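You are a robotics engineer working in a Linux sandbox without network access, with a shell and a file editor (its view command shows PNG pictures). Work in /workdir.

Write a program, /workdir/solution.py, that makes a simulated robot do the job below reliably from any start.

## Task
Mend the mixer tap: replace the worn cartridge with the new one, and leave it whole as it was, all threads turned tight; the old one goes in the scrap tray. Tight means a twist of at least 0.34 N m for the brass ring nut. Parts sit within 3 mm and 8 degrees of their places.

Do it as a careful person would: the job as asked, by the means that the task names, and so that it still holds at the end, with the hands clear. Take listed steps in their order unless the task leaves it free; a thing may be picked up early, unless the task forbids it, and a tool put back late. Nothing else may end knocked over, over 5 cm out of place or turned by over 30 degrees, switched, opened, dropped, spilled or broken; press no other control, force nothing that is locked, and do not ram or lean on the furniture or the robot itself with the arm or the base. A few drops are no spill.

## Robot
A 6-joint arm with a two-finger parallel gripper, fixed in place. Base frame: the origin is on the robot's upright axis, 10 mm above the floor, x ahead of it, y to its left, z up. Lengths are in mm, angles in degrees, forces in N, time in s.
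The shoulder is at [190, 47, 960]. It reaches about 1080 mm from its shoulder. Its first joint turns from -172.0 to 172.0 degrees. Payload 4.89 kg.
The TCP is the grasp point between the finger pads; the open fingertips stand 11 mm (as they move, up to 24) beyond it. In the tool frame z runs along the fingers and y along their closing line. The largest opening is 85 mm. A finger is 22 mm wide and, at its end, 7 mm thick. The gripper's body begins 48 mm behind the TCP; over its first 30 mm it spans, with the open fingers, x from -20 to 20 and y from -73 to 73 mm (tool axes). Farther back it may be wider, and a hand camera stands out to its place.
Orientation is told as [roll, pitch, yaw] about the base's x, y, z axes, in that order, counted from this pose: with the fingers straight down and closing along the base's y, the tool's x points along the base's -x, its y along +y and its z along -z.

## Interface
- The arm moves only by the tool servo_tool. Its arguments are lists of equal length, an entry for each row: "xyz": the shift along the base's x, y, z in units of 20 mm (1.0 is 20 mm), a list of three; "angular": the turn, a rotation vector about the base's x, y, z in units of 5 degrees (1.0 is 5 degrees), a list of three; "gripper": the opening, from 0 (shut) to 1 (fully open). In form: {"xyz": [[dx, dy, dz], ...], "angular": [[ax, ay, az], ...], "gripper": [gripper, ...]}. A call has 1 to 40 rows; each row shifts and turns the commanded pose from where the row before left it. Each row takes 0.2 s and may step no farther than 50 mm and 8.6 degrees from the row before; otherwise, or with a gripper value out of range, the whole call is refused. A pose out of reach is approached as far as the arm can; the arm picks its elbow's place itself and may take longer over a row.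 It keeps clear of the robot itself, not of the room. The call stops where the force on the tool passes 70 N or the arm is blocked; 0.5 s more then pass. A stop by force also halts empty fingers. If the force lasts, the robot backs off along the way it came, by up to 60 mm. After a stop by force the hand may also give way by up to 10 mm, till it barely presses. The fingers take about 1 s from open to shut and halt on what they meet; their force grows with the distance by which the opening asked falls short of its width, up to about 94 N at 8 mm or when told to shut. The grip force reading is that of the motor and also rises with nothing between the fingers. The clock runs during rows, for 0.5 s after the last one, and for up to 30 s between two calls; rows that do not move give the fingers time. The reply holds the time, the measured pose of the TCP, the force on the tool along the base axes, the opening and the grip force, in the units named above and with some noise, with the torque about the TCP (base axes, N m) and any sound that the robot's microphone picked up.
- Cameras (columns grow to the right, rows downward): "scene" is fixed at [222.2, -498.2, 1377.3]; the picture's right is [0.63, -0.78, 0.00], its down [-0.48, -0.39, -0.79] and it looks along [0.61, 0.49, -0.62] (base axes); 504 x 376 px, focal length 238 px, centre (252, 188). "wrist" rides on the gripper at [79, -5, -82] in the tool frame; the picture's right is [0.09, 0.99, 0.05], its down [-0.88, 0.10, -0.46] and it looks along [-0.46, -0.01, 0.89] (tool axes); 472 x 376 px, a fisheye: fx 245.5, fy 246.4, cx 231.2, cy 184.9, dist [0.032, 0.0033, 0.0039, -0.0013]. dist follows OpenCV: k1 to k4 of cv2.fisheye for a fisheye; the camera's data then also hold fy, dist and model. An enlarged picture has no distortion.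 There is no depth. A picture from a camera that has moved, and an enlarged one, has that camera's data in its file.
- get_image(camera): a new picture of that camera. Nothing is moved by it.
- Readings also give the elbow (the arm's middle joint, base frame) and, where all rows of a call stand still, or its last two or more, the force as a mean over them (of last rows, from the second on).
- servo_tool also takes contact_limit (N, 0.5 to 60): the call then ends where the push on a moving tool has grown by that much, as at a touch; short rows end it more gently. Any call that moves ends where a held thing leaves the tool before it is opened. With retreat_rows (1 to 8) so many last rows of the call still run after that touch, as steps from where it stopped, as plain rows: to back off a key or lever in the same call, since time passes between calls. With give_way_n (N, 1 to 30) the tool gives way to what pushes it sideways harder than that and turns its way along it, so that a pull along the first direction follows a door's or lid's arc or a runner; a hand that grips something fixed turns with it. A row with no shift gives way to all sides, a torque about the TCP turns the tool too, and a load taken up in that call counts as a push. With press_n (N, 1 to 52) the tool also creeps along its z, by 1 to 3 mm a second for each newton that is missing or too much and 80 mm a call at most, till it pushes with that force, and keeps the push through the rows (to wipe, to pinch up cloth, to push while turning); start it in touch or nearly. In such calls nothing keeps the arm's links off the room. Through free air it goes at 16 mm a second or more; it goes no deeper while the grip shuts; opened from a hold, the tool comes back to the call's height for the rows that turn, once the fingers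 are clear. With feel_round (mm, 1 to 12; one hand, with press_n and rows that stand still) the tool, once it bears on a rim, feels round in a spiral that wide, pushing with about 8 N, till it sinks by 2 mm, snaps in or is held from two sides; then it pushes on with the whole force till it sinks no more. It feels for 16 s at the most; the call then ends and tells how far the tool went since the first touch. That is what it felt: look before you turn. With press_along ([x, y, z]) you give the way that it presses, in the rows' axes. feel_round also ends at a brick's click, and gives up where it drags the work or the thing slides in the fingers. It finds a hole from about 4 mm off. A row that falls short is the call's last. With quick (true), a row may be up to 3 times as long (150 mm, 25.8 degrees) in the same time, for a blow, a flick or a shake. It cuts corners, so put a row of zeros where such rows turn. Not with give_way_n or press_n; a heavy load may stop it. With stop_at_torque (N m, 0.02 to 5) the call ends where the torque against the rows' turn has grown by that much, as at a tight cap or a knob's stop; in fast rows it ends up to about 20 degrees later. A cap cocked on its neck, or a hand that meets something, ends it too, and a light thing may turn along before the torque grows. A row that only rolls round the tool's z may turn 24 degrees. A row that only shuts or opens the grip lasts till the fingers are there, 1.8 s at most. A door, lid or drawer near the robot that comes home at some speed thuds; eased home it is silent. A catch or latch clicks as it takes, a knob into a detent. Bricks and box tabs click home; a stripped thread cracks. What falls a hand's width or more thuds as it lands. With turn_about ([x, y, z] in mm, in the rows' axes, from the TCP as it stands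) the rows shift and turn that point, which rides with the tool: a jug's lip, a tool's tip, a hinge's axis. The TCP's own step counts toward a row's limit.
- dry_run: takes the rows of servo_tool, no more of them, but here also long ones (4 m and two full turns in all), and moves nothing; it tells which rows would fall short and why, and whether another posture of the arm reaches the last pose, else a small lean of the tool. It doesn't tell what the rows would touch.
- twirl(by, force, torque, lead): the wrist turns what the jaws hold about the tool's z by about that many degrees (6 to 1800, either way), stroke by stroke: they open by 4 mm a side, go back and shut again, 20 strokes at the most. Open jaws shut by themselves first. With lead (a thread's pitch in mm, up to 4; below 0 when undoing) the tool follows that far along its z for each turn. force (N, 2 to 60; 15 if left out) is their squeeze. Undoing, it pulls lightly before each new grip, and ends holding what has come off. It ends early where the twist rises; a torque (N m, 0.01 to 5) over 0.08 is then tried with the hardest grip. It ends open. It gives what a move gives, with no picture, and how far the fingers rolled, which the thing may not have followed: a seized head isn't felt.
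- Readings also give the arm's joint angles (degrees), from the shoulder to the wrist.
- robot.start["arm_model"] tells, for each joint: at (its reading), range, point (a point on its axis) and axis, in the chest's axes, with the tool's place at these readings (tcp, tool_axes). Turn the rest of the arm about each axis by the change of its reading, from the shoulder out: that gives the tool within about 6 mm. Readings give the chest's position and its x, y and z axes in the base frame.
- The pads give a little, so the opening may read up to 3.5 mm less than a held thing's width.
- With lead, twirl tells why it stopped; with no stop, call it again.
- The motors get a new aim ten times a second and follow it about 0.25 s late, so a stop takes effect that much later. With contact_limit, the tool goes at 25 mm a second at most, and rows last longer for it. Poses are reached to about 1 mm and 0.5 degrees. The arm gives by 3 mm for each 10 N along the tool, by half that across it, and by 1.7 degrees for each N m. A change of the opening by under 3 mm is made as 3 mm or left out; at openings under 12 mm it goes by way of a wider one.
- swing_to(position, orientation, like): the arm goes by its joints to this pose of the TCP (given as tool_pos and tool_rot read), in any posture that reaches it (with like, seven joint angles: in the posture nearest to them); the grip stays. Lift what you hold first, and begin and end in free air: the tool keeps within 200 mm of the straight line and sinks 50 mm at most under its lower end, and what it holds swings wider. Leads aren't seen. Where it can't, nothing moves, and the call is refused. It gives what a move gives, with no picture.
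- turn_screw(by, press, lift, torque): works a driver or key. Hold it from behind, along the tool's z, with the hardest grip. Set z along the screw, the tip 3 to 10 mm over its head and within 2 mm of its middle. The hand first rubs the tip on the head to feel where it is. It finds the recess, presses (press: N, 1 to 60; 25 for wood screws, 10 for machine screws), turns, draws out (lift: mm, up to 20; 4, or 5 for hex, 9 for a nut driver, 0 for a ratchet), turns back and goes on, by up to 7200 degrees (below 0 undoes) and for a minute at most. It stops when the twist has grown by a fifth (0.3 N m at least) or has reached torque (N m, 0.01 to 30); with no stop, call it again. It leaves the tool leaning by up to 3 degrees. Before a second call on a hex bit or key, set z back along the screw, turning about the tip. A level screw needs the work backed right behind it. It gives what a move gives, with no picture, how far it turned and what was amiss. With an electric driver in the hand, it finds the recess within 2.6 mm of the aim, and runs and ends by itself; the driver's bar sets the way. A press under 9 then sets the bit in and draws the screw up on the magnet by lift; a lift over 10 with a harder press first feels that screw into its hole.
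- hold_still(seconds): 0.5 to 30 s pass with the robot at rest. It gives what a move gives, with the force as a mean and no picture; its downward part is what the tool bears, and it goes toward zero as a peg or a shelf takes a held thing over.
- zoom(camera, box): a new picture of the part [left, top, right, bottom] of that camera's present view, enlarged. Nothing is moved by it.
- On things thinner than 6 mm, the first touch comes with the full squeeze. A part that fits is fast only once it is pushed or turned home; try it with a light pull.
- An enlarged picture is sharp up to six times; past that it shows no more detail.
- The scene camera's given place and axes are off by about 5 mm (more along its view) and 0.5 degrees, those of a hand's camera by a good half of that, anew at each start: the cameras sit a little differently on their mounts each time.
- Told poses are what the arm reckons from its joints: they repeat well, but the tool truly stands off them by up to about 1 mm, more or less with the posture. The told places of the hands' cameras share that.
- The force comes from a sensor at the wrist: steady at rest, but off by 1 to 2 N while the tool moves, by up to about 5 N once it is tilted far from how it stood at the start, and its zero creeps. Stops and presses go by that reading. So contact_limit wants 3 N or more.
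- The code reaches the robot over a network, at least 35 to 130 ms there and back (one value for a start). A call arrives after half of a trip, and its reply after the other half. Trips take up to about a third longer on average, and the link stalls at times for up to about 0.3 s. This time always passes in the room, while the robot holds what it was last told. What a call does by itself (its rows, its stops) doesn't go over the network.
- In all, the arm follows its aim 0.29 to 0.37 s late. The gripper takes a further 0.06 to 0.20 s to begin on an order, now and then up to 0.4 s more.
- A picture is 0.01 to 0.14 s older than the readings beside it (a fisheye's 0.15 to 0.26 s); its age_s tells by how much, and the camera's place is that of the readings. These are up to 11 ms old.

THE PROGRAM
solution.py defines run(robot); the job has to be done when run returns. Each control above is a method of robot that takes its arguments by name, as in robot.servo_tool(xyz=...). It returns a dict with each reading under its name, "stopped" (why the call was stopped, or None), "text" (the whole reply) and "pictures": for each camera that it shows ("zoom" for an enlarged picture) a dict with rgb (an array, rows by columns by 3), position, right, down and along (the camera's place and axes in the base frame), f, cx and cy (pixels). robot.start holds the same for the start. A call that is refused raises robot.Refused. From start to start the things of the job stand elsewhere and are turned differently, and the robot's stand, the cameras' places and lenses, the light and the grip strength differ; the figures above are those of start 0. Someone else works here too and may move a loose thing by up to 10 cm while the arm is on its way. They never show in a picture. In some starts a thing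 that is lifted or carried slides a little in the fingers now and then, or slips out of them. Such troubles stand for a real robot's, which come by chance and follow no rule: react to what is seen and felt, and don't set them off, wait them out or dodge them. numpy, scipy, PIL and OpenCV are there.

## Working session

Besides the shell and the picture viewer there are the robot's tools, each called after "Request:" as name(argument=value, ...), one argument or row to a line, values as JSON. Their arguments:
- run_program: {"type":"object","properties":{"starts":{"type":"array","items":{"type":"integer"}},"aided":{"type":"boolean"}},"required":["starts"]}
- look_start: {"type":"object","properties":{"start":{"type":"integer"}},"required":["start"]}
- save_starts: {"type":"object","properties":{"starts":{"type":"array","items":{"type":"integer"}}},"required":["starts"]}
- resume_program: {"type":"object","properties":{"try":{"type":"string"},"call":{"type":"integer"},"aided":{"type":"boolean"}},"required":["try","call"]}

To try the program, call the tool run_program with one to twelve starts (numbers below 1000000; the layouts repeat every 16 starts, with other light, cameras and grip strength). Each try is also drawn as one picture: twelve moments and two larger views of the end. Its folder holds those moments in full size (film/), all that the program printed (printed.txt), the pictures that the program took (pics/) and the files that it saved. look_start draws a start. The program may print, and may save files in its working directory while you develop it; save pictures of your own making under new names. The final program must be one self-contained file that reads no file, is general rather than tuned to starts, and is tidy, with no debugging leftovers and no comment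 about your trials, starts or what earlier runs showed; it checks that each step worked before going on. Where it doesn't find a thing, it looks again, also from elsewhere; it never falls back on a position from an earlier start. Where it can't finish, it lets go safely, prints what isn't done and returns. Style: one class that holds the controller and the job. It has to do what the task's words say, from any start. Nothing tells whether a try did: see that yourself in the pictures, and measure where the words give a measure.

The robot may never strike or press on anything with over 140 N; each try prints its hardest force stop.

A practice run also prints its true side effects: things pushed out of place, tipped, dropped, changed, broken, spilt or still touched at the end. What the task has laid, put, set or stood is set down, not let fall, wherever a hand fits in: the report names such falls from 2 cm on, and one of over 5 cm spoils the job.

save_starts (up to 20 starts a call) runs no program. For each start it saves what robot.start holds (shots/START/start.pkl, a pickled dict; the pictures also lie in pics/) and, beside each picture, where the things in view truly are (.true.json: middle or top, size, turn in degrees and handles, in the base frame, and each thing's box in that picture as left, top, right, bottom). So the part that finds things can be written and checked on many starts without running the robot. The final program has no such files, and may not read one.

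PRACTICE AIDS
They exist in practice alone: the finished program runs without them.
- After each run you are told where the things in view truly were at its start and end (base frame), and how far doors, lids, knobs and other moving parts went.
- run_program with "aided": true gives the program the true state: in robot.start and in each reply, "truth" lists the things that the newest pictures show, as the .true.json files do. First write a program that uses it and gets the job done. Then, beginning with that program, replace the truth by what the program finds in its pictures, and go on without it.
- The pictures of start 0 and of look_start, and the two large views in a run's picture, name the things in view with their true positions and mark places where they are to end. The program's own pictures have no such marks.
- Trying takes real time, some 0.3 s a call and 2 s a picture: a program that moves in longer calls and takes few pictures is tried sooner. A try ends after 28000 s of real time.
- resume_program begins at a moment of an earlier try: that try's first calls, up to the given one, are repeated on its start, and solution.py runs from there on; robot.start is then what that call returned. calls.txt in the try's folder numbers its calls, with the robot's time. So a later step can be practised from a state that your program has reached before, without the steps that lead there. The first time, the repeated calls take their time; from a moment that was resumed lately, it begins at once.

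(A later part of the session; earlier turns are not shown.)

```bash
cd /workdir && cat src/70_handling.py
```

```text
    # Finding parts

    def level_under(self, spot):
        if beyond_plate(self.tap, spot) < 0:
            return to_world(self.tap, PLATE_TOP * UP)[2]
        return self.tap.p[2] + TRAY_FLOOR * (beyond_tray(self.tray, spot) < 0)

    def believable(self, view, part, place, share=0.55):
        taken = any(length(middle_of(other) - middle_of(part, place)) < 24 and not self.on_tap(other)
                    for other in self.placed(part))
        return place.share >= share and not taken and colour_fits(view, part, place)

    def recheck(self, part):
        """Measures a part anew from where the hand is. Gives whether it is still about where it was."""
        view = self.look(middle_of(part), 70 if part is self.lever else 45)
        place = locate([view], part, [part.place], lattice(((2, 0, 0), 4), ((0, 2, 0), 4)), AT_REST, self.screens(part))
        if not self.believable(view, part, place):
            return False
        part.place = squared_up(part, place)
        return True

    def search_round(self, views, part, spot, radius):
        """The best fit of a part that rests, any way up, near a spot."""
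        shifts = lattice(((3, 0, 0), int(radius / 3)), ((0, 3, 0), int(radius / 3)))
        places = [resting(part, R, self.tap.scale, at_height(spot, self.level_under(spot))) for R in stances(part)]
        place = locate(views, part, places, shifts, AT_REST, self.screens(part), tries=6)
        return place if place.share > 0.7 else self.search_askew(views, part, place)

    def search_askew(self, views, part, place):
        """The frame given, or one leaning on something nearby if that fits clearly better."""
        leans = lattice(((13, 0, 0), 3), ((0, 13, 0), 3))
        places = [carried(place, frame(middle_of(part, place)), frame(middle_of(part, place), turn(lean))) for lean in leans]
        shifts = lattice(((3, 0, 0), 4), ((0, 3, 0), 4), (6 * UP, 2))
        askew = locate(views, part, places, shifts, ANYHOW, self.screens(part), tries=6)
        return askew if askew.score > 1.15 * place.score else place

    def search_tap(self, views, part):
        """The best fit of a part that sits on the tap, home or not."""
        seats = [self.seat_of(part, spin) for spin in (range(0, 360, 6) if part is self.lever else (0,))]
        shifts = lattice(((3, 0, 0), 2), ((0, 3, 0), 2), (3 * UP, 6)) + 15 * UP
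        place = locate(views, part, seats, shifts, ON_TAP, self.screens(part))
        return place if place.share > 0.7 else self.search_askew(views, part, place)

    def inspect(self, part):
        """Measures a part from two sides, near where it is thought to be. Gives whether it is there."""
        views, middle = [], middle_of(part)
        for turned_by in (70, -20):
            self.go_over(middle, 80, turned_by, part)
            views.append(self.look(middle, 85 if part is self.lever else 55))
        place = self.search_tap(views, part) if self.on_tap(part) else self.search_round(views, part, middle, 24)
        if part.shape is CARTRIDGE:
            place = with_lugs(views, place, self.screens(part), range(0, 180, 2))
        part.place = squared_up(part, place) if self.believable(views[-1], part, place, 0.5) else None
        return part.place is not None

    def guesses(self, part):
        """Places where a missing part may be, as seen from here, the likeliest first."""
        found = []
        spots = strangers(self.glance(), self.room([part]))[:4] + [(self.tap.p, 70), (self.tray.p, 45)]
        for spot, radius in spots:
            view = self.look(spot + 40 * UP, radius + 50)
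            places = [self.search_round([view], part, spot, min(radius, 75))]
            if spot is self.tap.p:
                places.append(self.search_tap([view], part))
            found += [place for place in places if self.believable(view, part, place, 0.42)]
            if any(place.share > 0.7 for place in found):
                break
        return sorted(found, key=lambda place: -place.score)[:2]

    def find(self, part):
        """Finds a part: where it was last, and failing that from several places over the table."""
        self.set_fingers(self.WIDE)
        last = at_height(middle_of(part) if part.place else self.tap.p, self.tap.p[2])
        if part.place and self.inspect(part):
            return
        ways = euler(self.bearing(self.tap.p))
        stands = [(last, 190, 0), (last, 230, 120), (last, 230, -120)]
        stands += [(self.tap.p + ways @ (-40, aside, 0), 300, 0) for aside in (0, -200, 200, -380, 380)]
        for stand in stands:
            self.go_over(*stand)
            for guess in self.guesses(part):
                part.place = guess
                if self.inspect(part):
                    return
        raise Failure(f"the {part.name} wasn't found")

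    def find_tray(self):
        """Measures the tray anew, since it is loose too."""
        self.set_fingers(self.WIDE)
        for rise, turned_by in ((170, 0), (280, 60), (280, -60)):
            self.go_over(self.tray.p, rise, turned_by)
            for tray in trays_in([self.glance()], level_grid(self.tray.p, 220, 3))[:1]:
                if np.abs(np.sort(tray.scale) - np.sort(self.tray.scale)).max() < 9:
                    self.tray = tray if apart(tray.p, self.tray.p) > 7 else self.tray
                    return

    # Picking up and setting down

    def pose_for(self, grip, place):
        """The tool's pose at which a part, held so, has that frame."""
        return carried(frame(), grip, place)

    def shortfall(self, room, pose, points, rise):
        """A cost for poor clearance at a pose and above it; infinite if the arm can't be there."""
        poses = [pose, shifted(pose, rise)]
        if not all(reachable(self.arm, p, 3) for p in poses):
            return np.inf
        gap = min(clearance(room, self.arm, p, points) for p in poses)
        return np.inf if gap < 3 else max(0, 26 - gap) ** 2 / 4 + abs(roll_of(self.arm, pose)) / 20

    def side_grasps(self, part, floor):
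        """Grasps by the two flat faces, for the lever on its side."""
        if part is self.lever and 55 < tilt_of(part.place) < 125:
            for yaw, pitch in itertools.product((-90, 90), (0, -15, 15)):
                pose = tool_pose(middle_of(part), heading(part.place.R[:, 2]) + yaw, pitch)
                yield deepest(pose, part.height * self.tap.scale[2], floor)

    def righted(self, grip, left):
        """The tool's turn that leaves a part, held so, that many degrees off upright."""
        axis = grip.R[:, 2]
        up = turn(unit(cross(axis, -UP)) * min(left, between(axis, -UP))) @ axis
        return FINGERS_DOWN @ turn(unit(cross(up, -UP)) * between(up, -UP))

    def righting(self, part, grasp):
        """How a fallen part, grasped so, is best set down: a cost, the grasp and the lean left to it.

        A squat part settles from a fair lean; one that is upside down is first laid on its side.
        """
        options = [(np.inf, grasp, 0)]
        for left in (0,) if part.shape is CARTRIDGE else (0, 12, 24, 35, 90):
            grip = carried(part.place, grasp, frame())
            R = self.righted(grip, left)
            under = (to_world(grip, part.points) @ R[2]).min()
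            lean = between(R[:, 2], -UP)
            if lean > 58 or middle_of(part, grip) @ R[2] - under > 42 or (left == 90 and tilt_of(part.place) < 125):
                continue
            back = max(0, under + 1.5 - (self.hand(grasp.width + 6).points @ R[2]).min()) / -R[2, 2]
            if grasp.back + back < fingertip(grasp.width) + 1:
                options.append((min(left, 45) + lean ** 2 / 60 + back, drawn_back(grasp, back), left))
        return min(options, key=lambda option: option[0])

    def choose_grasp(self, part, use):
        """The best grasp of a part. use(grasp) gives the cost of what follows, the grasp as it needs it, and a detail."""
        on_tap = self.on_tap(part)
        floor = to_world(part.place, part.points)[:, 2].min()
        room = self.room([part], 0 if on_tap else floor - self.tap.p[2], column=not on_tap)
        options = [(np.inf,)]
        for grasp in itertools.chain(grasps(part, part.place, floor, range(-170, 181, 10)), self.side_grasps(part, floor)):
            if grasp.lean > 63 or abs(grasp.R[2, 1]) > 0.4 or grasp.back > fingertip(grasp.width) + 1:
                continue
            cost = grasp.lean ** 2 / 60 + grasp.lean + 60 * abs(grasp.R[2, 1])
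            if cost > min(options)[0] or inside(self.hand(grasp.width + 12), to_local(grasp, to_world(part.place, part.points[::4]))).any():
                continue
            further, grasp, detail = use(grasp)
            for spare, narrow in ((16, 0), (9, 25)):
                tight = self.shortfall(room, grasp, self.hand(grasp.width + spare).points, -45 * grasp.R[:, 2])
                options.append((cost + further + narrow + tight, len(options), grasp, spare, detail))
        if min(options)[0] == np.inf:
            raise Upset(f"there is no room to grasp the {part.name}")
        return min(options)[2:]

    def reach_for(self, part, use):
        """Brings the open fingers round a part, looking once more just before. Gives the grasp's width and detail."""
        grasp, spare, detail = self.choose_grasp(part, use)
        self.opening = min(self.WIDE, grasp.width + spare)
        approach = fingertip(self.opening) + 10 - to_local(grasp, to_world(part.place, part.points))[:, 2].min()
        self.travel(within_reach(self.arm, drawn_back(grasp, min(approach, 62))))
        before = middle_of(part)
        if not self.recheck(part):
            raise Upset(f"the {part.name} has been moved")
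        if not self.on_tap(part):
            grasp = shifted(grasp, at_height(middle_of(part) - before, 0))
            self.move(shifted(self.aim, at_height(middle_of(part) - before, 0)))
        if self.touch_down(grasp, 6) > 5:
            raise Upset(f"the fingers met something at the {part.name}")
        return grasp.width, detail

    def take_hold(self, part, width):
        self.set_fingers(width - self.SQUEEZE)
        self.held, self.grip = part, carried(part.place, self.pose(), frame())

    def pick_up(self, part, use=lambda grasp: (0, grasp, 0)):
        """Lifts a part from the table, or draws it off the tap. Gives the detail that use chose."""
        on_tap = self.on_tap(part)
        width, detail = self.reach_for(part, use)
        self.take_hold(part, width)
        if on_tap:
            self.draw_off(part, width)
        else:
            self.move(within_reach(self.arm, shifted(self.aim, 14 * UP)), pace=5)
        self.check_grip()
        return detail

    def draw_off(self, part, width):
        clear = to_world(self.tap, (self.worn.seat + self.worn.height) * UP)[2] + 8 - part.place.p[2]
        start = self.aim
        self.set_fingers(0 if part in (self.lever, self.dome) else self.opening)
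        self.move(shifted(start, 28 * UP), pace=4)
        self.opening = width - self.SQUEEZE
        self.move(shifted(start, (36 if part.shape is CARTRIDGE else max(clear, 30)) * UP), pace=8)

    def check_grip(self):
        """Measures how the held part sits in the fingers. Gives how far it has shifted since the last time."""
        part, tool = self.held, self.pose()
        part.place = carried(self.grip, frame(), tool)
        view, others = self.look(middle_of(part), 60), self.screens(part)
        x, y, z = tool.R.T
        place = locate([view], part, [part.place], lattice((2 * x, 2), (2 * y, 1), (2 * z, 2)), IN_FINGERS, others, tool.R)
        if place.share < 0.7:
            middle = frame(middle_of(part))
            places = [carried(changed(part.place, R=part.place.R @ euler(spin)), middle, changed(middle, R=turn(y * pitch)))
                      for pitch in range(-63, 64, 7) for spin in (range(-16, 17, 8) if part is self.lever else (0,))]
            slid = locate([view], part, places, lattice((2.5 * x, 9), (2.5 * z, 9)) + 12 * z, IN_FINGERS, others, tool.R, 6)
            place = slid if slid.score > 1.08 * place.score else place
        if place.share < 0.4:
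            raise Upset(f"the {part.name} isn't seen in the fingers")
        shift = np.linalg.norm(to_world(place, part.points) - to_world(part.place, part.points), axis=1).max()
        part.place, self.grip = place, carried(place, tool, frame())
        return shift

    def carry(self, plan):
        """Takes the held part to a pose over its goal, planning anew if it slides on the way. Gives the goal.

        plan() gives the tool's pose at the goal and how high over it to stop.
        """
        for _ in range(4):
            goal, rise = plan()
            self.travel(shifted(goal, rise * UP))
            wanted = carried(self.grip, frame(), goal)
            if self.check_grip() < 3:
                goal = self.pose_for(self.grip, wanted)
                self.move(shifted(goal, rise * UP))
                self.trim()
                return goal
        raise Upset(f"the {self.held.name} keeps sliding in the fingers")

    def free_spots(self, room):
        """Open places on the table for putting a part aside, the handiest first."""
        grid = room.grid
        away, out = np.linalg.norm(grid - self.tap.p, axis=2), np.linalg.norm((grid - self.arm.root)[..., :2], axis=2)
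        cost = (away + 0.5 * np.linalg.norm(grid - self.aim.p, axis=2) + 6 * np.maximum(0, 80 - room.distances[0])
                + 6 * np.maximum(0, 95 - room.inset) + 3 * np.maximum(0, abs(out - 680) - 130))
        return [grid[cell] for cell in peaks(-cost, 7, 12) if room.distances[0][cell] > 40 and room.inset[cell] > 45]

    def plan_rest(self, left, in_tray):
        """The tool's pose that rests the held part in the tray or on an open place of the table."""
        part, room, points = self.held, self.room(floor=TRAY_FLOOR), self.load(self.opening + 16)
        spots = [at_height(self.tray.p, self.tap.p[2] + TRAY_FLOOR)] if in_tray else self.free_spots(room)
        options = [(np.inf,)]
        for (rank, spot), yaw in itertools.product(enumerate(spots), range(0, 360, 15)):
            place = resting(part, euler(yaw) @ self.righted(self.grip, left) @ self.grip.R, self.tap.scale, spot)
            pose = self.pose_for(self.grip, place)
            pose = shifted(pose, max(0, spot[2] - to_world(pose, points)[:, 2].min()) * UP)
            if in_tray or room.inset[cells_of(room, to_world(place, part.points))].min() > 12:
                cost = 8 * rank + self.shortfall(room, pose, points, 50 * UP) + length(turn_between(self.aim, pose)) / 10
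                options.append((cost, len(options), pose))
        if min(options)[0] == np.inf:
            raise Upset(f"there is no room to set the {part.name} down")
        return min(options)[2], 40 if in_tray else 16

    def set_down(self, left=0, in_tray=False):
        goal = self.carry(lambda: self.plan_rest(left, in_tray))
        short = self.touch_down(shifted(goal, -9 * UP), 4)
        if not 1.5 < short < 24:
            self.move(shifted(self.aim, 20 * UP), pace=8)
            raise Upset(f"the {self.held.name} didn't come to rest where it should")
        self.let_go()

    def let_go(self):
        """Opens the fingers and draws them back past the part."""
        part, width = self.held, self.reading["grip_width"]
        part.place, self.held = carried(self.grip, frame(), self.pose()), None
        self.set_fingers(width + 7)
        self.set_fingers(width + 15)
        back = fingertip(self.opening) + 8 - to_world(self.grip, part.points)[:, 2].min()
        self.move(within_reach(self.arm, drawn_back(self.aim, min(back, 60))), pace=8)
```

```bash
cd /workdir && cat src/80_job.py
```

```text
    # Work at the tap

    def seating(self, part, grip, room, points):
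        """The cost and pose of the best way to hold a part, gripped so, in its seat."""
        poses = [self.pose_for(grip, self.seat_of(part, spin)) for spin in part.spins]
        costs = [self.shortfall(room, pose, points, 70 * UP) for pose in poses]
        return min(costs), poses[int(np.argmin(costs))]

    def offer(self, part):
        """Puts an upright part on the tap and pushes it as far as it readily goes."""
        room = self.room([part], column=False)

        def use(grasp):
            grip = carried(part.place, grasp, frame())
            return self.seating(part, grip, room, self.hand(grasp.width + 16).points)[0], grasp, None

        def plan(rise):
            cost, pose = self.seating(part, self.grip, room, self.hand(self.opening + 18).points)
            if cost == np.inf:
                raise Upset(f"the {part.name} sits too badly in the fingers")
            return pose, rise

        self.pick_up(part, use)
        tall = part in (self.nut, self.dome)
        goal = self.carry(lambda: plan((74 if tall else 36) * self.tap.scale[2]))
        if tall:
            wanted = carried(self.grip, frame(), goal)
            self.touch_down(shifted(goal, 46 * self.tap.scale[2] * UP))
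            self.check_grip()
            goal = self.pose_for(self.grip, wanted)
            self.move(shifted(goal, 46 * self.tap.scale[2] * UP), pace=5)
            self.trim()
        self.zero_force()
        self.touch_down(shifted(goal, 6 * UP), 4)
        self.push(10 if part is self.nut else 20, goal.p[2] - 3)
        if part is self.new:
            self.find_slots(goal.p[2])
        elif part is not self.nut and self.pose().p[2] < goal.p[2] + 5:
            self.push(55, goal.p[2] - 3)
        self.ease()
        self.let_go()

    def zero_force(self):
        self.drive([], still=3)
        self.tare, self.heard = self.tare + self.force(), ""

    def find_slots(self, home):
        """Rocks the new cartridge under a light push until its lugs drop into their slots."""
        spun = 0
        for spin in (4, -4, 9, -9, 16, -16):
            if not 2 < self.pose().p[2] - home < 9:
                break
            self.move(carried(self.aim, self.tap, changed(self.tap, R=euler(spin - spun) @ self.tap.R)), pace=2)
            spun = spin
            self.push(20, home - 3)

    def stroke(self, grasp):
        """The ends of the widest turn that the hand has room for at a grasp on the tap."""
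        room, rolls = self.room([self.nut], column=False), np.arange(-155, 156, 10)
        poses = [pose_from(self.arm, grasp.p, -UP, roll) for roll in rolls]
        gaps = np.array([clearance(room, self.arm, pose, self.hand(grasp.width + 12).points) for pose in poses])
        for margin in (18, 12, 6):
            labels, count = ndimage.label(gaps >= margin)
            run = rolls[labels == 1 + np.bincount(labels, minlength=2)[1:].argmax()]
            if len(run) > 5:
                return run[0], run[-1]
        raise Failure("there is no room to turn the ring nut")

    def roll_to(self, roll, rise=0.0, pace=20, **options):
        """Turns the hand about its own axis to an angle of the last joint."""
        start, angle = self.aim, roll - roll_of(self.arm, self.aim)
        shares = np.linspace(0, 1, int(abs(angle) / pace) + 2)[1:]
        return self.drive([frame(start.p + t * rise * UP, start.R @ euler(t * angle)) for t in shares], **options)

    def reach_nut(self, end):
        """Brings the open fingers round the ring nut at one end (0 or 1) of their stroke. Gives its width and the stroke."""
        place = changed(self.seat_of(self.nut), p=at_height(self.tap.p, self.nut.place.p[2]))
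        grasp = next(grasps(self.nut, place, place.p[2], (0,)))
        ends = self.stroke(grasp)
        pose = pose_from(self.arm, grasp.p, -UP, ends[end])
        self.opening = grasp.width + 12
        self.travel(shifted(pose, 45 * UP))
        self.trim()
        self.zero_force()
        if self.touch_down(pose, 6) > 4:
            raise Upset("the fingers met something at the ring nut")
        return grasp.width, ends

    def unscrew(self):
        """Undoes the ring nut stroke by stroke, with a light pull after each, and lifts it off."""
        width, (left, right) = self.reach_nut(1)
        gain = self.THREAD * (right - left) / 360
        for _ in range(int(2900 / (right - left))):
            self.set_fingers(width - 5)
            self.move(shifted(self.aim, 1.5 * UP), still=0)
            self.roll_to(left, gain)
            self.nut.place = shifted(self.nut.place, gain * UP)
            self.move(shifted(self.aim, 5 * UP))
            if self.force()[2] > -3.5:
                self.nut.place = shifted(self.nut.place, 6 * UP)
                self.take_hold(self.nut, width)
                self.draw_off(self.nut, width)
                self.check_grip()
                return
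            self.move(shifted(self.aim, -6.5 * UP), still=0)
            self.set_fingers(width + 12)
            self.roll_to(right, still=0)
        raise Upset("the ring nut doesn't come off")

    def screw_on(self):
        """Runs the ring nut down its thread and tightens it. Gives whether the torque was reached."""
        width, (left, right) = self.reach_nut(0)
        gain = self.THREAD * (right - left) / 360
        for _ in range(int(2900 / (right - left))):
            self.set_fingers(width - 4)
            self.move(shifted(self.aim, -1.5 * UP), still=0)
            snug = self.roll_to(right, -gain, pace=8, stop_at_torque=0.2)
            self.set_fingers(width + 12)
            self.roll_to((left + right) / 2 - 20 if snug else left, 0 if snug else 1.5)
            if snug:
                self.note(self.robot.twirl(by=40, force=40, torque=self.TIGHT, lead=self.THREAD))
                tight, self.aim = "torque asked for" in self.reading["text"], self.pose()
                self.set_fingers(width + 12)
                if tight:
                    self.move(drawn_back(self.aim, 45), pace=10)
                    return True
        self.move(drawn_back(self.aim, 45), pace=10)
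        return False

    def press_on(self, part):
        """Presses the dome or the lever down with the fingertips."""
        self.set_fingers(0 if part is self.lever else 28 * self.tap.scale[0])
        top = at_height(self.tap.p, to_world(part.place, part.height * UP)[2] + fingertip(self.opening))
        room = self.room([part], column=False)
        poses = [tool_pose(top, yaw) for yaw in range(0, 360, 15)]
        pose = min(poses, key=lambda p: self.shortfall(room, p, self.hand().points, 30 * UP))
        self.travel(shifted(pose, 32 * UP))
        self.zero_force()
        self.touch_down(pose)
        self.push(57, pose.p[2] - 10)
        self.move(shifted(pose, 32 * UP), pace=8)

    # The steps

    def recover(self):
        """After an upset: lets things settle, sets down what is still held, and backs the hand off."""
        self.note(self.robot.hold_still(seconds=1.5))
        if self.held:
            try:
                self.check_grip()
                self.move(within_reach(self.arm, shifted(self.aim, 30 * UP)), pace=6)
                self.set_down(left=20)
                return
            except Upset:
                self.held = None
                self.set_fingers(self.reading["grip_width"] + 12)
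        self.try_for(drawn_back(self.aim, 35))

    def persist(self, step, *arguments):
        """Repeats a step until it reports that it is done."""
        for _ in range(self.ATTEMPTS):
            try:
                if step(*arguments):
                    return
            except Upset as upset:
                print(f"Trying again: {upset}")
                self.recover()
        raise Failure("it didn't work in several attempts")

    def stands_free(self, part):
        return tilt_of(part.place) < 8 and part.place.p[2] < self.tap.p[2] + 8 and beyond_tray(self.tray, part.place.p) > 0

    def stand_up(self, part):
        self.set_down(self.pick_up(part, lambda grasp: self.righting(part, grasp)))

    def take_off(self, part):
        """One attempt at getting the lever, dome or ring nut to stand on the table."""
        self.find(part)
        if self.stands_free(part):
            return True
        if not self.on_tap(part) or tilt_of(part.place) > 25:
            self.stand_up(part)
            return False
        if part is self.nut and part.place.p[2] < self.seat_of(part).p[2] + 9:
            self.unscrew()
        else:
            self.pick_up(part)
        self.set_down()
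        return False

    def scrap(self):
        """One attempt at getting the worn cartridge into the tray."""
        self.find_tray()
        self.find(self.worn)
        points = to_world(self.worn.place, self.worn.points)
        if beyond_tray(self.tray, points).max() < 0 and points[:, 2].min() < self.tap.p[2] + 10:
            return True
        self.pick_up(self.worn)
        self.set_down(0 if tilt_of(self.worn.place) < 45 else 90, in_tray=True)
        return False

    def proud(self, part):
        """How high a part stands over its seat; infinite if it isn't squarely on the tap."""
        seat = self.seat_of(part)
        askew = min(abs(wrap(heading(part.place.R[:, 0]) - heading(seat.R[:, 0]) - spin)) for spin in part.spins)
        if not self.on_tap(part) or tilt_of(part.place) > 8 or (part is self.lever and askew > 4):
            return np.inf
        return part.place.p[2] - seat.p[2]

    def put_on(self, part):
        """One attempt at getting a part home on the tap."""
        self.find(part)
        proud = self.proud(part)
        if proud < 2 and (part is self.new or part.fast):
            return True
        if proud < 8 and part is self.nut and not part.fast:
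            part.fast = self.screw_on()
        elif proud < 8 and part in (self.dome, self.lever):
            self.press_on(part)
            part.fast = True
        elif part is self.nut and part.fast:
            part.fast = False
            self.unscrew()
            self.set_down()
        elif tilt_of(part.place) > 25:
            self.stand_up(part)
        else:
            self.offer(part)
            part.fast = "snap" in self.heard
        return False

    def mend(self):
        steps = [(f"taking off the {part.name}", self.take_off, part) for part in (self.lever, self.dome, self.nut)]
        steps.append(("scrapping the worn cartridge", self.scrap))
        steps += [(f"fitting the {part.name}", self.put_on, part) for part in (self.new, self.nut, self.dome, self.lever)]
        try:
            self.survey()
            while steps:
                self.persist(*steps[0][1:])
                steps.pop(0)
            print("The tap is mended.")
        except (Failure, Upset, self.robot.Refused) as trouble:
            print(f"Stopped: {trouble}. Not done: {', '.join(step[0] for step in steps)}.")
            self.recover()
        if self.tray:
            self.go_over(self.tap.p - 80 * towards(self.bearing(self.tap.p)), 300)


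def run(robot):
    TapMender(robot).mend()
```

```bash
cd /workdir && cat src/10_geometry.py src/20_shapes.py src/22_parts.py src/25_arm.py
```

```text
import itertools
from functools import lru_cache
from types import SimpleNamespace as Record

import cv2
import numpy as np
from scipy import ndimage
from scipy.spatial import ConvexHull
from scipy.spatial.transform import Rotation

UP = np.array([0.0, 0.0, 1.0])
FINGERS_DOWN = np.diag([-1.0, 1.0, -1.0])


# ---------------------------------------------------------------- geometry

def unit(v):
    v = np.asarray(v, float)
    return v / (np.linalg.norm(v, axis=-1, keepdims=True) + 1e-12)


def length(v):
    return float(np.linalg.norm(v))


def cross(a, b):
    return np.array([a[1] * b[2] - a[2] * b[1], a[2] * b[0] - a[0] * b[2], a[0] * b[1] - a[1] * b[0]])


def wrap(angle, period=360.0):
    return (angle + period / 2) % period - period / 2


def heading(v):
    return float(np.degrees(np.arctan2(v[1], v[0])))


def towards(angle):
    return np.array([np.cos(np.radians(angle)), np.sin(np.radians(angle)), 0.0])


def between(a, b):
    return float(np.degrees(np.arccos(np.clip(unit(a) @ unit(b), -1, 1))))


def at_height(p, z):
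    return np.array([p[0], p[1], z], float)


def turn(vector):
    """Rotation matrix of a rotation vector in degrees."""
    return cv2.Rodrigues(np.radians(np.asarray(vector, float)))[0]


def euler(yaw, pitch=0.0, roll=0.0):
    return turn([0, 0, yaw]) @ turn([0, pitch, 0]) @ turn([roll, 0, 0])


def frame(p=(0, 0, 0), R=np.eye(3), scale=(1, 1, 1)):
    return Record(p=np.array(p, float), R=R, scale=np.array(scale, float))


def to_world(f, points):
    return (points * f.scale) @ f.R.T + f.p


def to_local(f, points):
    return ((points - f.p) @ f.R) / f.scale


def changed(record, **fields):
    return Record(**{**vars(record), **fields})



def shifted(f, by):
    return changed(f, p=f.p + by)


def carried(f, before, after):
    """Where a frame gets to when it rides on another one."""
    R = after.R @ before.R.T
    return changed(f, p=after.p + R @ (f.p - before.p), R=R @ f.R)


def turn_between(a, b):
    return Rotation.from_matrix(b.R @ a.R.T).as_rotvec(degrees=True)


def apart(a, b):
    """Distance on the level."""
    return length((a - b)[:2])


def lattice(*spans):
    """All sums of whole steps: each span is a step (a vector) and how many to take either way."""
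    counts = np.array(list(itertools.product(*(range(-n, n + 1) for _, n in spans))))
    return counts @ np.array([step for step, _ in spans], float)

# ------------------------------------------------------------------ shapes
# A shape is a set of solids (turned or convex) with the edges that show on them.

def ring(r, z, x=0.0, y=0.0, n=40):
    a = (np.arange(n) + 0.5) * 2 * np.pi / n
    c, s = np.cos(a), np.sin(a)
    return np.stack([x + r * c, y + r * s, z + 0 * a, -s, c, 0 * a], 1)


def line(a, b, n):
    a, b = np.array(a, float), np.array(b, float)
    t = ((np.arange(n) + 1.0) / (n + 1))[:, None]
    return np.hstack([a + t * (b - a), np.tile(unit(b - a), (n, 1))])


def turned(outer, inner=None, place=frame()):
    """A solid of revolution; its profiles are rows of (radius, height)."""
    return Record(outer=np.array(outer, float), place=place, planes=None,
                  inner=None if inner is None else np.array(inner, float))


def convex(corners):
    corners = np.array(corners, float)
    return Record(corners=corners, planes=np.unique(ConvexHull(corners).equations.round(6), axis=0))


def box_corners(xs, ys, zs):
    return np.array(list(itertools.product(xs, ys, zs)), float)


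def box_edges(corners, counts):
    return [line(corners[i], corners[i | bit], n)
            for bit, n in zip((4, 2, 1), counts) for i in range(8) if n and not i & bit]


def make_shape(solids, edges):
    return Record(solids=solids, edges=np.vstack(edges) if edges else np.zeros((0, 6)))


def inside(shape, points, skin=0.4):
    hit = np.zeros(points.shape[:-1], bool)
    for solid in shape.solids:
        if solid.planes is not None:
            hit |= (points @ solid.planes[:, :3].T + solid.planes[:, 3]).max(-1) < -skin
            continue
        q = to_local(solid.place, points)
        r, z = np.hypot(q[..., 0], q[..., 1]), q[..., 2]
        radii, heights = solid.outer.T
        within = (z > heights[0] + skin) & (z < heights[-1] - skin) & (r < np.interp(z, heights, radii) - skin)
        if solid.inner is not None:
            within &= r > np.interp(z, solid.inner[:, 1], solid.inner[:, 0]) + skin
        hit |= within
    return hit


def flanks(solid, eye):
    """The lines along which the sight from the eye grazes a turned solid."""
    e = to_local(solid.place, eye)
    rows = []
    for (r0, z0), (r1, z1) in zip(solid.outer[:-1], solid.outer[1:]):
        if z1 - z0 < 4.5:
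            continue
        cosine = (r0 + (r1 - r0) * (e[2] - z0) / (z1 - z0)) / (np.hypot(e[0], e[1]) + 1e-9)
        if abs(cosine) > 0.97:
            continue
        for side in (-1, 1):
            d = towards(heading(e) + side * np.degrees(np.arccos(cosine)))
            ends = to_world(solid.place, np.array([r0 * d + z0 * UP, r1 * d + z1 * UP]))
            rows.append(line(*ends, 2 if z1 - z0 < 9 else 7))
    return rows


def all_edges(shape, eye):
    round_solids = (s for s in shape.solids if s.planes is None)
    return np.vstack([shape.edges] + [row for s in round_solids for row in flanks(s, eye)])


SIGHT_STEPS = np.concatenate([np.arange(1.0, 12, 1.2), np.arange(12, 50, 2.5), np.arange(50, 150, 5.0)])


def hidden(points, eye, things):
    """Which points the things, pairs of shape and frame, hide from the eye."""
    probes = points[:, None] + unit(eye - points)[:, None] * SIGHT_STEPS[:, None]
    covered = np.zeros(len(points), bool)
    for shape, place in things:
        covered |= inside(shape, to_local(place, probes)).any(1)
    return covered



def surface(shape, step):
    """Points on a shape's surface, about a step apart."""
    points = []
    for solid in shape.solids:
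        if solid.planes is None:
            profile = np.vstack([(0, solid.outer[0, 1]), solid.outer, (0, solid.outer[-1, 1])])
            points += [to_world(solid.place, ring(r, z, n=int(2 + 9 * r / step))[:, :3]) for a, b in zip(profile, profile[1:])
                       for r, z in np.linspace(a, b, int(2 + 1.5 * length(b - a) / step))]
            continue
        points.append(solid.corners)
        for face in solid.corners[ConvexHull(solid.corners).simplices]:
            n = int(2 + 1.5 * length(np.ptp(face, axis=0)) / step)
            points.append(np.array([(i, j, n - i - j) for i in range(n + 1) for j in range(n + 1 - i)]) @ face / n)
    points = np.vstack(points)
    return points[np.unique(np.rint(points / step), axis=0, return_index=True)[1]]

# The tap's parts at their nominal size. Origin: the middle of the underside; z: up the tap's axis;
# x: away from the spout. Their true width and height scales are measured at every start.

def lathe_part(outer, inner=None, marks=(), solids=(), edges=()):
    rims = [ring(r, z, n=int(14 + 1.4 * r)) for r, z in [*outer, *marks]]
    return make_shape([turned(outer, inner), *solids], [*rims, *edges])


def cartridge_shape():
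    lugs = [box_corners((-2.95, 2.95), (side * 16.6, side * 19.2), (20.6, 26.4)) for side in (-1, 1)]
    return lathe_part([(15.6, 0), (16.8, 1.3), (16.8, 34.5), (16.1, 35.3), (11.9, 35.31), (11.9, 50.5),
                       (11.15, 51.3), (4.8, 51.31), (4.8, 70.25), (3.6, 71.4)],
                      marks=[(16.9, 4.2), (16.9, 6.2)], solids=[convex(lug) for lug in lugs],
                      edges=[e for lug in lugs for e in box_edges(lug, (3, 1, 3))])


def lever_shape():
    arm = np.array([(x, y, z) for x, zs in ((-83.8, (25.4, 31.7)), (-19, (16, 26))) for y in (-9.7, 9.7) for z in zs])
    dots = [ring(2.2, 27.45, -9.6, y, 10) for y in (-3.83, 3.83)]
    return lathe_part([(22, 0), (22, 24.1), (19.6, 27.4)], [(5.3, 0), (5.3, 20), (-1, 20.1)], marks=[(5.3, 0)],
                      solids=[convex(arm)], edges=dots + box_edges(arm, (14, 5, 0)))


def body_shape():
    plate = box_corners(PLATE[0], PLATE[1], (0, PLATE_TOP))
    along_spout = frame((0, 0, 43.2), euler(0, -81.65))
    mouth = ring(11.9, 108.5, n=20)
    mouth = np.hstack([to_world(along_spout, mouth[:, :3]), mouth[:, 3:] @ along_spout.R.T])
    column = turned([(28.7, PLATE_TOP), (28.7, 20.7), (25.5, 20.71), (25.5, 72.6), (19.2, 72.61), (19.2, 88)],
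                    [(-1, 62.5), (17.4, 62.6), (17.4, 88)])
    screws = [ring(4, 18, x, y, 14) for x in (-59.5, 45) for y in (-54.5, 54.5)]
    return make_shape([convex(plate), column, turned([(11.9, 24), (11.9, 108.5)], place=along_spout)],
                      box_edges(plate, (16, 16, 0)) + screws + [ring(28.7, 20.7), ring(25.5, 72.6), ring(19.2, 88), mouth])


def stacked(layers):
    solids, edges = [], []
    for shape, z in layers:
        edges.append(shape.edges + [0, 0, z, 0, 0, 0])
        solids += [convex(s.corners + z * UP) if s.planes is not None else
                   changed(s, place=changed(s.place, p=s.place.p + z * UP)) for s in shape.solids]
    return make_shape(solids, edges)


PLATE = ((-71.5, 56.8), (-66.6, 66.6))
PLATE_TOP = 17.0
PLATE_MIDDLE = np.array([np.mean(PLATE[0]), 0, PLATE_TOP])
BODY = body_shape()
BODY_POINTS = surface(BODY, 3)
LEVER = lever_shape()
CARTRIDGE = cartridge_shape()
LUGS = make_shape(CARTRIDGE.solids, [e for lug in CARTRIDGE.solids[1:] for e in box_edges(lug.corners, (4, 2, 4))])
DOME = lathe_part([(25.4, 0), (25.4, 33), (20.2, 38.3)], [(23.5, 0), (23.5, 32), (12.6, 32.01), (12.6, 38.3)],
                  marks=[(12.6, 38.3), (23.5, 0), (12.6, 32)])
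NUT = lathe_part([(22.85, 0), (22.85, 21), (22.3, 25.4)], [(19.8, 0), (19.8, 21), (12.55, 21.01), (12.55, 25.4)],
                 marks=[(12.55, 25.4), (19.8, 0), (12.55, 21)])
SEAT = {"cartridge": 63.0, "nut": 77.2, "dome": 72.8, "lever": 115.0}
WHOLE_TAP = stacked([(BODY, 0), (DOME, SEAT["dome"]), (LEVER, SEAT["lever"])])


def fingertip(opening):
    """How far the fingertips stand beyond the TCP; the linkage swings them forward as they shut."""
    return np.sqrt(57.15 ** 2 - (min(opening, 85) / 2 - 4.9) ** 2) - 32.4


@lru_cache(maxsize=None)
def hand_shape(opening):
    tip, y = fingertip(opening), opening / 2
    pad = ((y, tip), (y + 7.5, tip), (y + 13, tip - 22), (y + 13, tip - 39), (y, tip - 39))
    links = ((y + 1, tip - 39), (y + 14, tip - 38), (y + 33, tip - 46), (70, -85), (12, -85))
    solids = [convex([(x, side * a, b) for x in (-half, half) for a, b in profile])
              for profile, half in ((pad, 11), (links, 19)) for side in (-1, 1)]
    return make_shape(solids + [convex(np.vstack([ring(39, z, n=10)[:, :3] for z in (-64, -150)]))], [])



# --------------------------------------------------------------------- arm

def measure_arm(start):
    model = start["arm_model"]
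    point, axis = np.array(model["point"], float), np.array(model["axis"], float)
    return Record(root=point[0] + start["chest position"], upper=length(cross(point[3] - point[1], axis[1])),
                  fore=length(cross(point[4] - point[3], axis[1])), aside=(point[5] - point[0]) @ axis[1],
                  wrist=abs((point[6] - point[5]) @ axis[5]), hand=(model["tcp"] - point[5]) @ axis[6],
                  roll_limit=model["range"][6][1] - 7)


def posture(arm, p, pointing):
    """Where the joints lie, elbow up, with the TCP at p and the fingers along pointing."""
    head = p - arm.hand * pointing
    out = head - arm.root
    swing = heading(out) - np.degrees(np.arcsin(min(1, arm.aside / length(out[:2]))))
    side = towards(swing + 90)
    zero = unit(cross(pointing, side))
    neck = head - arm.wrist * zero
    wrist = neck - arm.aside * side
    span = length(wrist - arm.root)
    along = (span ** 2 + arm.upper ** 2 - arm.fore ** 2) / (2 * span)
    chord = (wrist - arm.root) / span
    elbow = arm.root + along * chord + np.sqrt(max(0, arm.upper ** 2 - along ** 2)) * cross(chord, side)
    return Record(head=head, neck=neck, wrist=wrist, elbow=elbow, zero=zero, side=side, span=span, swing=swing)


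def roll_of(arm, pose, joints=None):
    """The last joint's angle at a pose."""
    zero = (joints or posture(arm, pose.p, pose.R[:, 2])).zero
    return float(np.degrees(np.arctan2(zero @ pose.R[:, 1], -zero @ pose.R[:, 0])))


def pose_from(arm, p, pointing, roll):
    x = -turn(pointing * roll) @ posture(arm, p, pointing).zero
    return frame(p, np.stack([x, cross(pointing, x), pointing], 1))


def reachable(arm, pose, spare=0):
    joints = posture(arm, pose.p, pose.R[:, 2])
    return (260 < joints.span < arm.upper + arm.fore - 7 - spare and abs(wrap(joints.swing)) < 165
            and abs(joints.side @ pose.R[:, 2]) < 0.9 and abs(roll_of(arm, pose, joints)) < arm.roll_limit - spare)


def within_reach(arm, pose):
    """The pose, with the fingers leant outward as far as it takes to reach it."""
    if posture(arm, pose.p, pose.R[:, 2]).span < arm.upper + arm.fore - 7:
        return pose
    hinge = towards(heading(pose.p - arm.root) - 90)
    leant = (changed(pose, R=turn(hinge * angle) @ pose.R) for angle in range(1, 60, 2))
    return next((other for other in leant if reachable(arm, other)), pose)


def blend(arm, a, b, t):
    """A pose between two others, on a way round the robot that keeps the last joint within its ends."""
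    ends = [(length((f.p - arm.root)[:2]), heading(f.p - arm.root), f.p[2], roll_of(arm, f)) for f in (a, b)]
    radius, bearing, z, roll = np.array([1 - t, t]) @ ends
    pointing = unit(a.R[:, 2] + t * (b.R[:, 2] - a.R[:, 2]))
    return pose_from(arm, at_height(arm.root + radius * towards(bearing), z), pointing, roll)


def steps_to(arm, a, b, pace):
    """Poses that lead from a to b, at most a pace (mm) and 8 degrees apart."""
    count = max(1, int(np.ceil(max(length(b.p - a.p) / pace, length(turn_between(a, b)) / 8))))
    while True:
        poses = [blend(arm, a, b, k / count) for k in range(1, count)] + [b]
        if count > 200 or all(length(q.p - p.p) < 1.1 * pace and length(turn_between(p, q)) < 8.3
                              for p, q in zip([a] + poses, poses)):
            return poses
        count += 1 + count // 4


def tool_pose(p, yaw, pitch=0.0, roll=0.0):
    return frame(p, euler(yaw, pitch, roll) @ FINGERS_DOWN)


def drawn_back(pose, by):
    return shifted(pose, -by * pose.R[:, 2])
```

```bash
cd /workdir && cat src/30_views.py src/35_tap.py
```

```text
# ---------------------------------------------------------------- pictures

def make_view(picture, hand=None, opening=None):
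    """A picture with its camera; hand is the tool's frame if the camera rides on it."""
    rgb = np.ascontiguousarray(picture["rgb"])
    return Record(rgb=rgb, tone=np.log(rgb.astype(np.float32) + 30) * 100, cache={},
                  eye=np.array(picture["position"], float),
                  axes=np.array([picture[k] for k in ("right", "down", "along")], float),
                  focal=np.array([picture["f"], picture.get("fy") or picture["f"]], float),
                  centre=np.array([picture["cx"], picture["cy"]], float) - 0.5,
                  dist=np.array(picture["dist"], float) if picture.get("model") == "fisheye" else None,
                  hand=hand, opening=opening)


def remounted(view, error):
    """The view with its camera shifted and turned on the hand (mm, degrees; tool axes)."""
    R = view.hand.R
    return changed(view, eye=view.eye + R @ error[:3], axes=view.axes @ turn(R @ error[3:6]).T)


def bent(view, angle):
    (k1, k2, k3, k4), square = view.dist, angle * angle
    return angle * (1 + square * (k1 + square * (k2 + square * (k3 + square * k4))))


def project(view, points):
    q = (np.asarray(points, float) - view.eye) @ view.axes.T
    if view.dist is None:
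        gain = 1 / np.maximum(q[..., 2], 1e-3)
    else:
        r = np.sqrt(q[..., 0] ** 2 + q[..., 1] ** 2) + 1e-9
        gain = bent(view, np.minimum(np.arctan2(r, q[..., 2]), 1.6)) / r
    return q[..., :2] * gain[..., None] * view.focal + view.centre


def sight(view, pixel):
    q = (np.asarray(pixel, float) - view.centre) / view.focal
    if view.dist is not None:
        r = length(q) + 1e-9
        angles = np.linspace(0, 1.5, 200)
        q = q / r * np.tan(np.interp(r, bent(view, angles), angles))
    return unit(np.append(q, 1) @ view.axes)


def on_level(view, pixel, z):
    d = sight(view, pixel)
    return view.eye + d * (z - view.eye[2]) / min(d[2], -0.05)


def magnification(view, point):
    """Pixels per mm near a point."""
    side = unit(cross(point - view.eye, view.axes[1]))
    return length(project(view, point + side) - project(view, point))


def sample(image, pixels, nearest=False):
    flat = np.clip(pixels, -9, 9999).reshape(-1, 2).astype(np.float32)
    rows = np.pad(flat, ((0, -len(flat) % 512 or 512), (0, 0))).reshape(-1, 512, 2)
    values = cv2.remap(image, rows, None, cv2.INTER_NEAREST if nearest else cv2.INTER_LINEAR)
    return values.reshape((-1,) + image.shape[2:])[:len(flat)].reshape(pixels.shape[:-1] + image.shape[2:])


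def usable(view):
    """Mask of the pixels that show the room: not the border, the lens's rim or the hand."""
    if "usable" not in view.cache:
        mask = np.zeros(view.rgb.shape[:2], np.uint8)
        mask[3:-3, 3:-3] = 1
        if view.dist is not None:
            v, u = np.indices(mask.shape)
            mask[np.hypot(u - view.centre[0], v - view.centre[1]) > 0.98 * view.focal[0]] = 0
        if view.hand is not None:
            for solid in hand_shape(view.opening).solids:
                corners = to_world(view.hand, solid.corners)
                corners = (corners[:, None] + corners[None]).reshape(-1, 3) / 2
                corners = corners[(corners - view.eye) @ view.axes[2] > 8]
                pixels = np.clip(project(view, corners), -20000, 20000).astype(np.int32)
                cv2.fillConvexPoly(mask, cv2.convexHull(pixels), 0)
        view.cache["usable"] = cv2.erode(mask, np.ones((3, 3), np.uint8))
    return view.cache["usable"]


def smoothed(view, blur):
    key = ("smoothed", round(blur, 1))
    if key not in view.cache:
        view.cache[key] = cv2.GaussianBlur(view.tone, (0, 0), key[1])
    return view.cache[key]


def outline(view, shape, place, others=()):
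    """The edges of a placed shape that show in a view, in the shape's own axes."""
    edges = all_edges(shape, to_local(place, view.eye))
    points = to_world(place, edges[:, :3])
    shown = sample(usable(view), project(view, points), nearest=True) > 0
    shown[shown] = ~hidden(points[shown], view.eye, [(shape, place), *others])
    return edges[shown]


def trace(view, edges, place):
    """Where edges fall in a view, and their normals there."""
    pixels = project(view, to_world(place, edges[:, :3]))
    along = unit(project(view, to_world(place, edges[:, :3] + 0.2 * edges[:, 3:])) - pixels)
    return pixels, along[:, ::-1] * [1, -1]


def match_edges(view, shape, place, reach, others=()):
    """For each visible edge point, the edge of the picture that lies across it within reach (mm)."""
    edges = outline(view, shape, place, others)
    if len(edges) < 4:
        return Record(points=np.zeros((0, 3)), normals=np.zeros((0, 2)), zoom=1.0, count=0,
                      targets=np.zeros((0, 2)), weights=np.zeros(0))
    pixels, normals = trace(view, edges, place)
    zoom = magnification(view, to_world(place, edges[:, :3].mean(0)))
    span = max(2.5, reach * zoom)
    image = smoothed(view, 0.8 if span < 8 else 1.4)
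    offsets = np.arange(-np.ceil(span) - 2, np.ceil(span) + 3)
    probes = pixels[:, None] + normals[:, None] * offsets[:, None]
    aside = 1.5 * (normals[:, ::-1] * [1, -1])[:, None]
    left, middle, right = (sample(image, probes + k * aside) for k in (-1, 0, 1))
    across = np.linalg.norm(np.gradient(left + middle + right, axis=1), axis=2) / 3
    slant = np.linalg.norm(right - left, axis=2)[:, 1:-1] / 3
    before, here, after = across[:, :-2], across[:, 1:-1], across[:, 2:]
    peak = (here >= before) & (here > after) & (here > 1.0) & (slant < 0.6 * here)
    peak &= sample(usable(view), probes[:, 1:-1], nearest=True) > 0
    strength = here / (here + 4)
    merit = peak * strength * np.exp(-1.2 * (offsets[1:-1] / span) ** 2)
    best = (np.arange(len(edges)), merit.argmax(1))
    shift = offsets[1:-1][best[1]] + 0.5 * (after - before)[best] / ((2 * here - before - after)[best] + 1e-6)
    found = merit[best] > 0
    return Record(points=edges[found, :3], normals=normals[found], zoom=zoom, count=len(edges),
                  targets=(pixels + normals * shift[:, None])[found], weights=strength[best][found])


def misfit(match, view, place):
    """Distances (mm) of matched edge points from their edges in the picture."""
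    pixels = project(view, to_world(place, match.points))
    return ((pixels - match.targets) * match.normals).sum(1) / match.zoom


def solve(scene, matches, spread, x, width):
    """The parameters that best lay matched edge points on their edges, heedless of those far beyond width."""
    def misfits(y):
        return np.concatenate([misfit(m, entry[0], entry[2]) for m, entry in zip(matches, scene(y))])

    strengths = np.concatenate([m.weights for m in matches])
    widths = np.concatenate([np.full(len(m.points), max(width, 0.5 / m.zoom)) for m in matches])
    r = misfits(x)
    slopes = np.stack([misfits(x + d) - r for d in np.diag(spread) * 0.01], 1) * 100
    for _ in range(4):
        w = strengths / (widths ** 2 + r ** 2) / (1 + (r / widths / 2) ** 2)
        normal = slopes.T @ (slopes * w[:, None]) + np.eye(len(x))
        x = x - spread * np.linalg.solve(normal, slopes.T @ (w * r) + x / spread)
        r = misfits(x)
    return x


def fit(scene, spread, reaches, x=None):
    """Fits parameters, zero to within spread at first, so that modelled edges meet pictured ones.

    scene(parameters) lists (view, shape, frame, other things). Gives the parameters, the share
    of the edge points in view that lie on an edge of the picture, and how many are in view.
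    """
    spread = np.asarray(spread, float)
    x = np.zeros(len(spread)) if x is None else x
    for reach in reaches:
        matches = [match_edges(view, shape, place, reach, others) for view, shape, place, others in scene(x)]
        x = solve(scene, matches, spread, x, reach / 3)
    met = sum(np.minimum(m.weights * 2.5, 1)[np.abs(misfit(m, view, place)) < max(0.45, 0.9 / m.zoom)].sum()
              for m, (view, _, place, _) in zip(matches, scene(x)))
    count = sum(m.count for m in matches)
    return x, float(met / (count + 10)), count


def edge_field(view, blur):
    """The directions of the edges near each pixel, as vectors at twice their normal's angle."""
    if "edges" not in view.cache:
        dy, dx = np.gradient(smoothed(view, 0.8), axis=(0, 1))
        doubled = np.stack([(dx * dx - dy * dy).sum(2), (2 * dx * dy).sum(2)], -1)
        size = np.linalg.norm(doubled, axis=2) ** 0.5
        angle = np.arctan2(doubled[..., 1], doubled[..., 0]) / 2
        pixels, normals = np.stack(np.indices(size.shape)[::-1], -1), np.stack([np.cos(angle), np.sin(angle)], -1)
        ridge = (size >= sample(size, pixels + normals)) & (size > sample(size, pixels - normals)) & (usable(view) > 0)
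        strength = np.maximum(size - max(0.8, 1.5 * np.percentile(size[usable(view) > 0], 35)), 0)
        view.cache["edges"] = (unit(doubled) * (ridge * strength / (strength + 3))[..., None]).astype(np.float32)
    key = ("edges", 1.3 ** round(np.log(max(blur, 1)) / np.log(1.3)))
    if key not in view.cache:
        field = cv2.GaussianBlur(view.cache["edges"], (0, 0), key[1]) * 2.5 * key[1]
        view.cache[key] = field / np.maximum(1, np.linalg.norm(field, axis=2, keepdims=True))
    return view.cache[key]


def agreement(view, shape, place, shifts, slack, others=(), most=90):
    """How well a shape's edges meet the picture's to within slack (mm), for each of some shifts."""
    edges = outline(view, shape, place, others)
    if len(edges) < 4:
        return np.zeros(len(shifts))
    chosen = edges[np.linspace(0, len(edges) - 1, min(most, len(edges))).astype(int)]
    nx, ny = trace(view, chosen, place)[1].T
    points = to_world(place, chosen[:, :3])
    field = sample(edge_field(view, slack * magnification(view, points.mean(0))), project(view, points + shifts[:, None]))
    return (field[..., 0] @ (nx * nx - ny * ny) + field[..., 1] @ (2 * nx * ny)) * len(edges) ** 0.5 / len(chosen)


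def search(views, shape, places, shifts, slack, others=()):
    """The frames, each at its best shift, from the best to the worst."""
    found = []
    for place in places:
        scores = sum(agreement(view, shape, place, shifts, slack, others) for view in views) / len(views)
        found.append(changed(place, p=place.p + shifts[scores.argmax()], score=float(scores.max())))
    return sorted(found, key=lambda place: -place.score)


# --------------------------------------------------------- finding the tap

def level_grid(centre, half, step):
    """Points on the level of the centre, indexed by x, then y."""
    steps = np.arange(-half, half + 1e-6, step)
    return np.stack([*np.meshgrid(steps, steps, indexing="ij"), np.zeros((len(steps),) * 2)], -1) + centre


def laid_flat(view, image, points):
    """An image's values at points of the room, and which of the points are in view."""
    pixels = project(view, points)
    return sample(image, pixels), sample(usable(view), pixels, nearest=True) > 0


def peaks(scores, size, count):
    found = np.argwhere(scores == ndimage.maximum_filter(scores, size))
    return [tuple(i) for i in found[np.argsort(-scores[tuple(found.T)])[:count]]]


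def dark_squares(views, centre, half, heights, count):
    """The likeliest places of the tap's dark base plate."""
    step = 7.0
    probes = np.array([[(r, aside, 0) for r in (52, 80)] for aside in (-42, 0, 42)]) / step
    yaws = np.arange(0, 90, 10)
    layers = []
    for z in heights:
        grid = level_grid(at_height(centre, z), half, step)
        total = np.zeros((len(yaws),) + grid.shape[:2], np.float32)
        for view in views:
            shade, seen = laid_flat(view, smoothed(view, 0.8).max(2), grid)
            shade = np.where(seen, shade, np.nan)
            for k, side in itertools.product(range(len(yaws)), range(4)):
                for pair in np.rint(probes @ euler(yaws[k] + 90 * side).T).astype(int):
                    inner, outer = (np.roll(shade, tuple(-probe[:2]), (0, 1)) for probe in pair)
                    total[k] += np.nan_to_num(np.tanh((outer - inner - 8) / 35))
        layers.append(total.max(0))
    return [at_height(grid[cell], heights[np.argmax(layers, 0)[cell]]) for cell in peaks(np.max(layers, 0), 15, count)]


ROUGH_TAP = (15, 15, 15, 5, 0.03, 0.008)


def adjusted_tap(tap, x):
    return frame(tap.p + x[:3], euler(x[3]) @ tap.R, tap.scale + x[4] + np.array([1, 1, -1]) * x[5])


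def fit_tap(views, tap, spread, reaches):
    x, share, _ = fit(lambda y: [(view, WHOLE_TAP, adjusted_tap(tap, y), ()) for view in views], spread, reaches)
    return changed(adjusted_tap(tap, x), score=share)


def calibrate(views, tap):
    """The tap's frame and size from wrist pictures at several turns, with the error of that camera's mount."""
    def scene(y):
        return [(remounted(view, y[6:]), WHOLE_TAP, adjusted_tap(tap, y), ()) for view in views]

    matches = []
    for view in views:
        shifts = lattice((2 * view.axes[0], 7), (2 * view.axes[1], 7), (4 * view.axes[2], 2))
        seen = fit_tap([view], search([view], WHOLE_TAP, [tap], shifts, 1.2)[0], (4, 4, 4, 0.7, 0.01, 0.004), (2.5, 1.5, 1))
        matches.append(match_edges(view, WHOLE_TAP, seen, 0.8))
    spread = np.array([6, 6, 6, 2, 0.03, 0.01, 3, 3, 4, 0.3, 0.3, 0.3])
    x = solve(scene, matches, spread, solve(scene, matches, spread, np.zeros(12), 3), 0.7)
    x, share, _ = fit(scene, spread, (1.2, 1), x)
    return changed(adjusted_tap(tap, x), score=share), x[6:]


def tap_at(views, square):
    """The best fitting tap on a dark square."""
    def on_square(middle, yaw, size):
        return frame(middle - euler(yaw) @ PLATE_MIDDLE * size, euler(yaw), (size,) * 3)

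    depth = unit(square - np.mean([view.eye for view in views], 0))
    turns = [on_square(square, yaw, 1.02) for yaw in range(0, 360, 9)]
    taps = []
    for rough in search(views, WHOLE_TAP, turns, lattice(((7, 0, 0), 3), ((0, 7, 0), 3), (22 * depth, 4)), 4)[:3]:
        near = [on_square(to_world(rough, PLATE_MIDDLE), heading(rough.R[:, 0]) + yaw, size)
                for yaw in (-4, 0, 4) for size in (0.9, 0.96, 1.02, 1.08, 1.14)]
        tap = search(views, WHOLE_TAP, near, lattice(((4, 0, 0), 3), ((0, 4, 0), 3), (12 * depth, 3)), 2)[0]
        taps.append(fit_tap(views, tap, ROUGH_TAP, (5, 3, 3)))
    return max(taps, key=lambda tap: tap.score)
```

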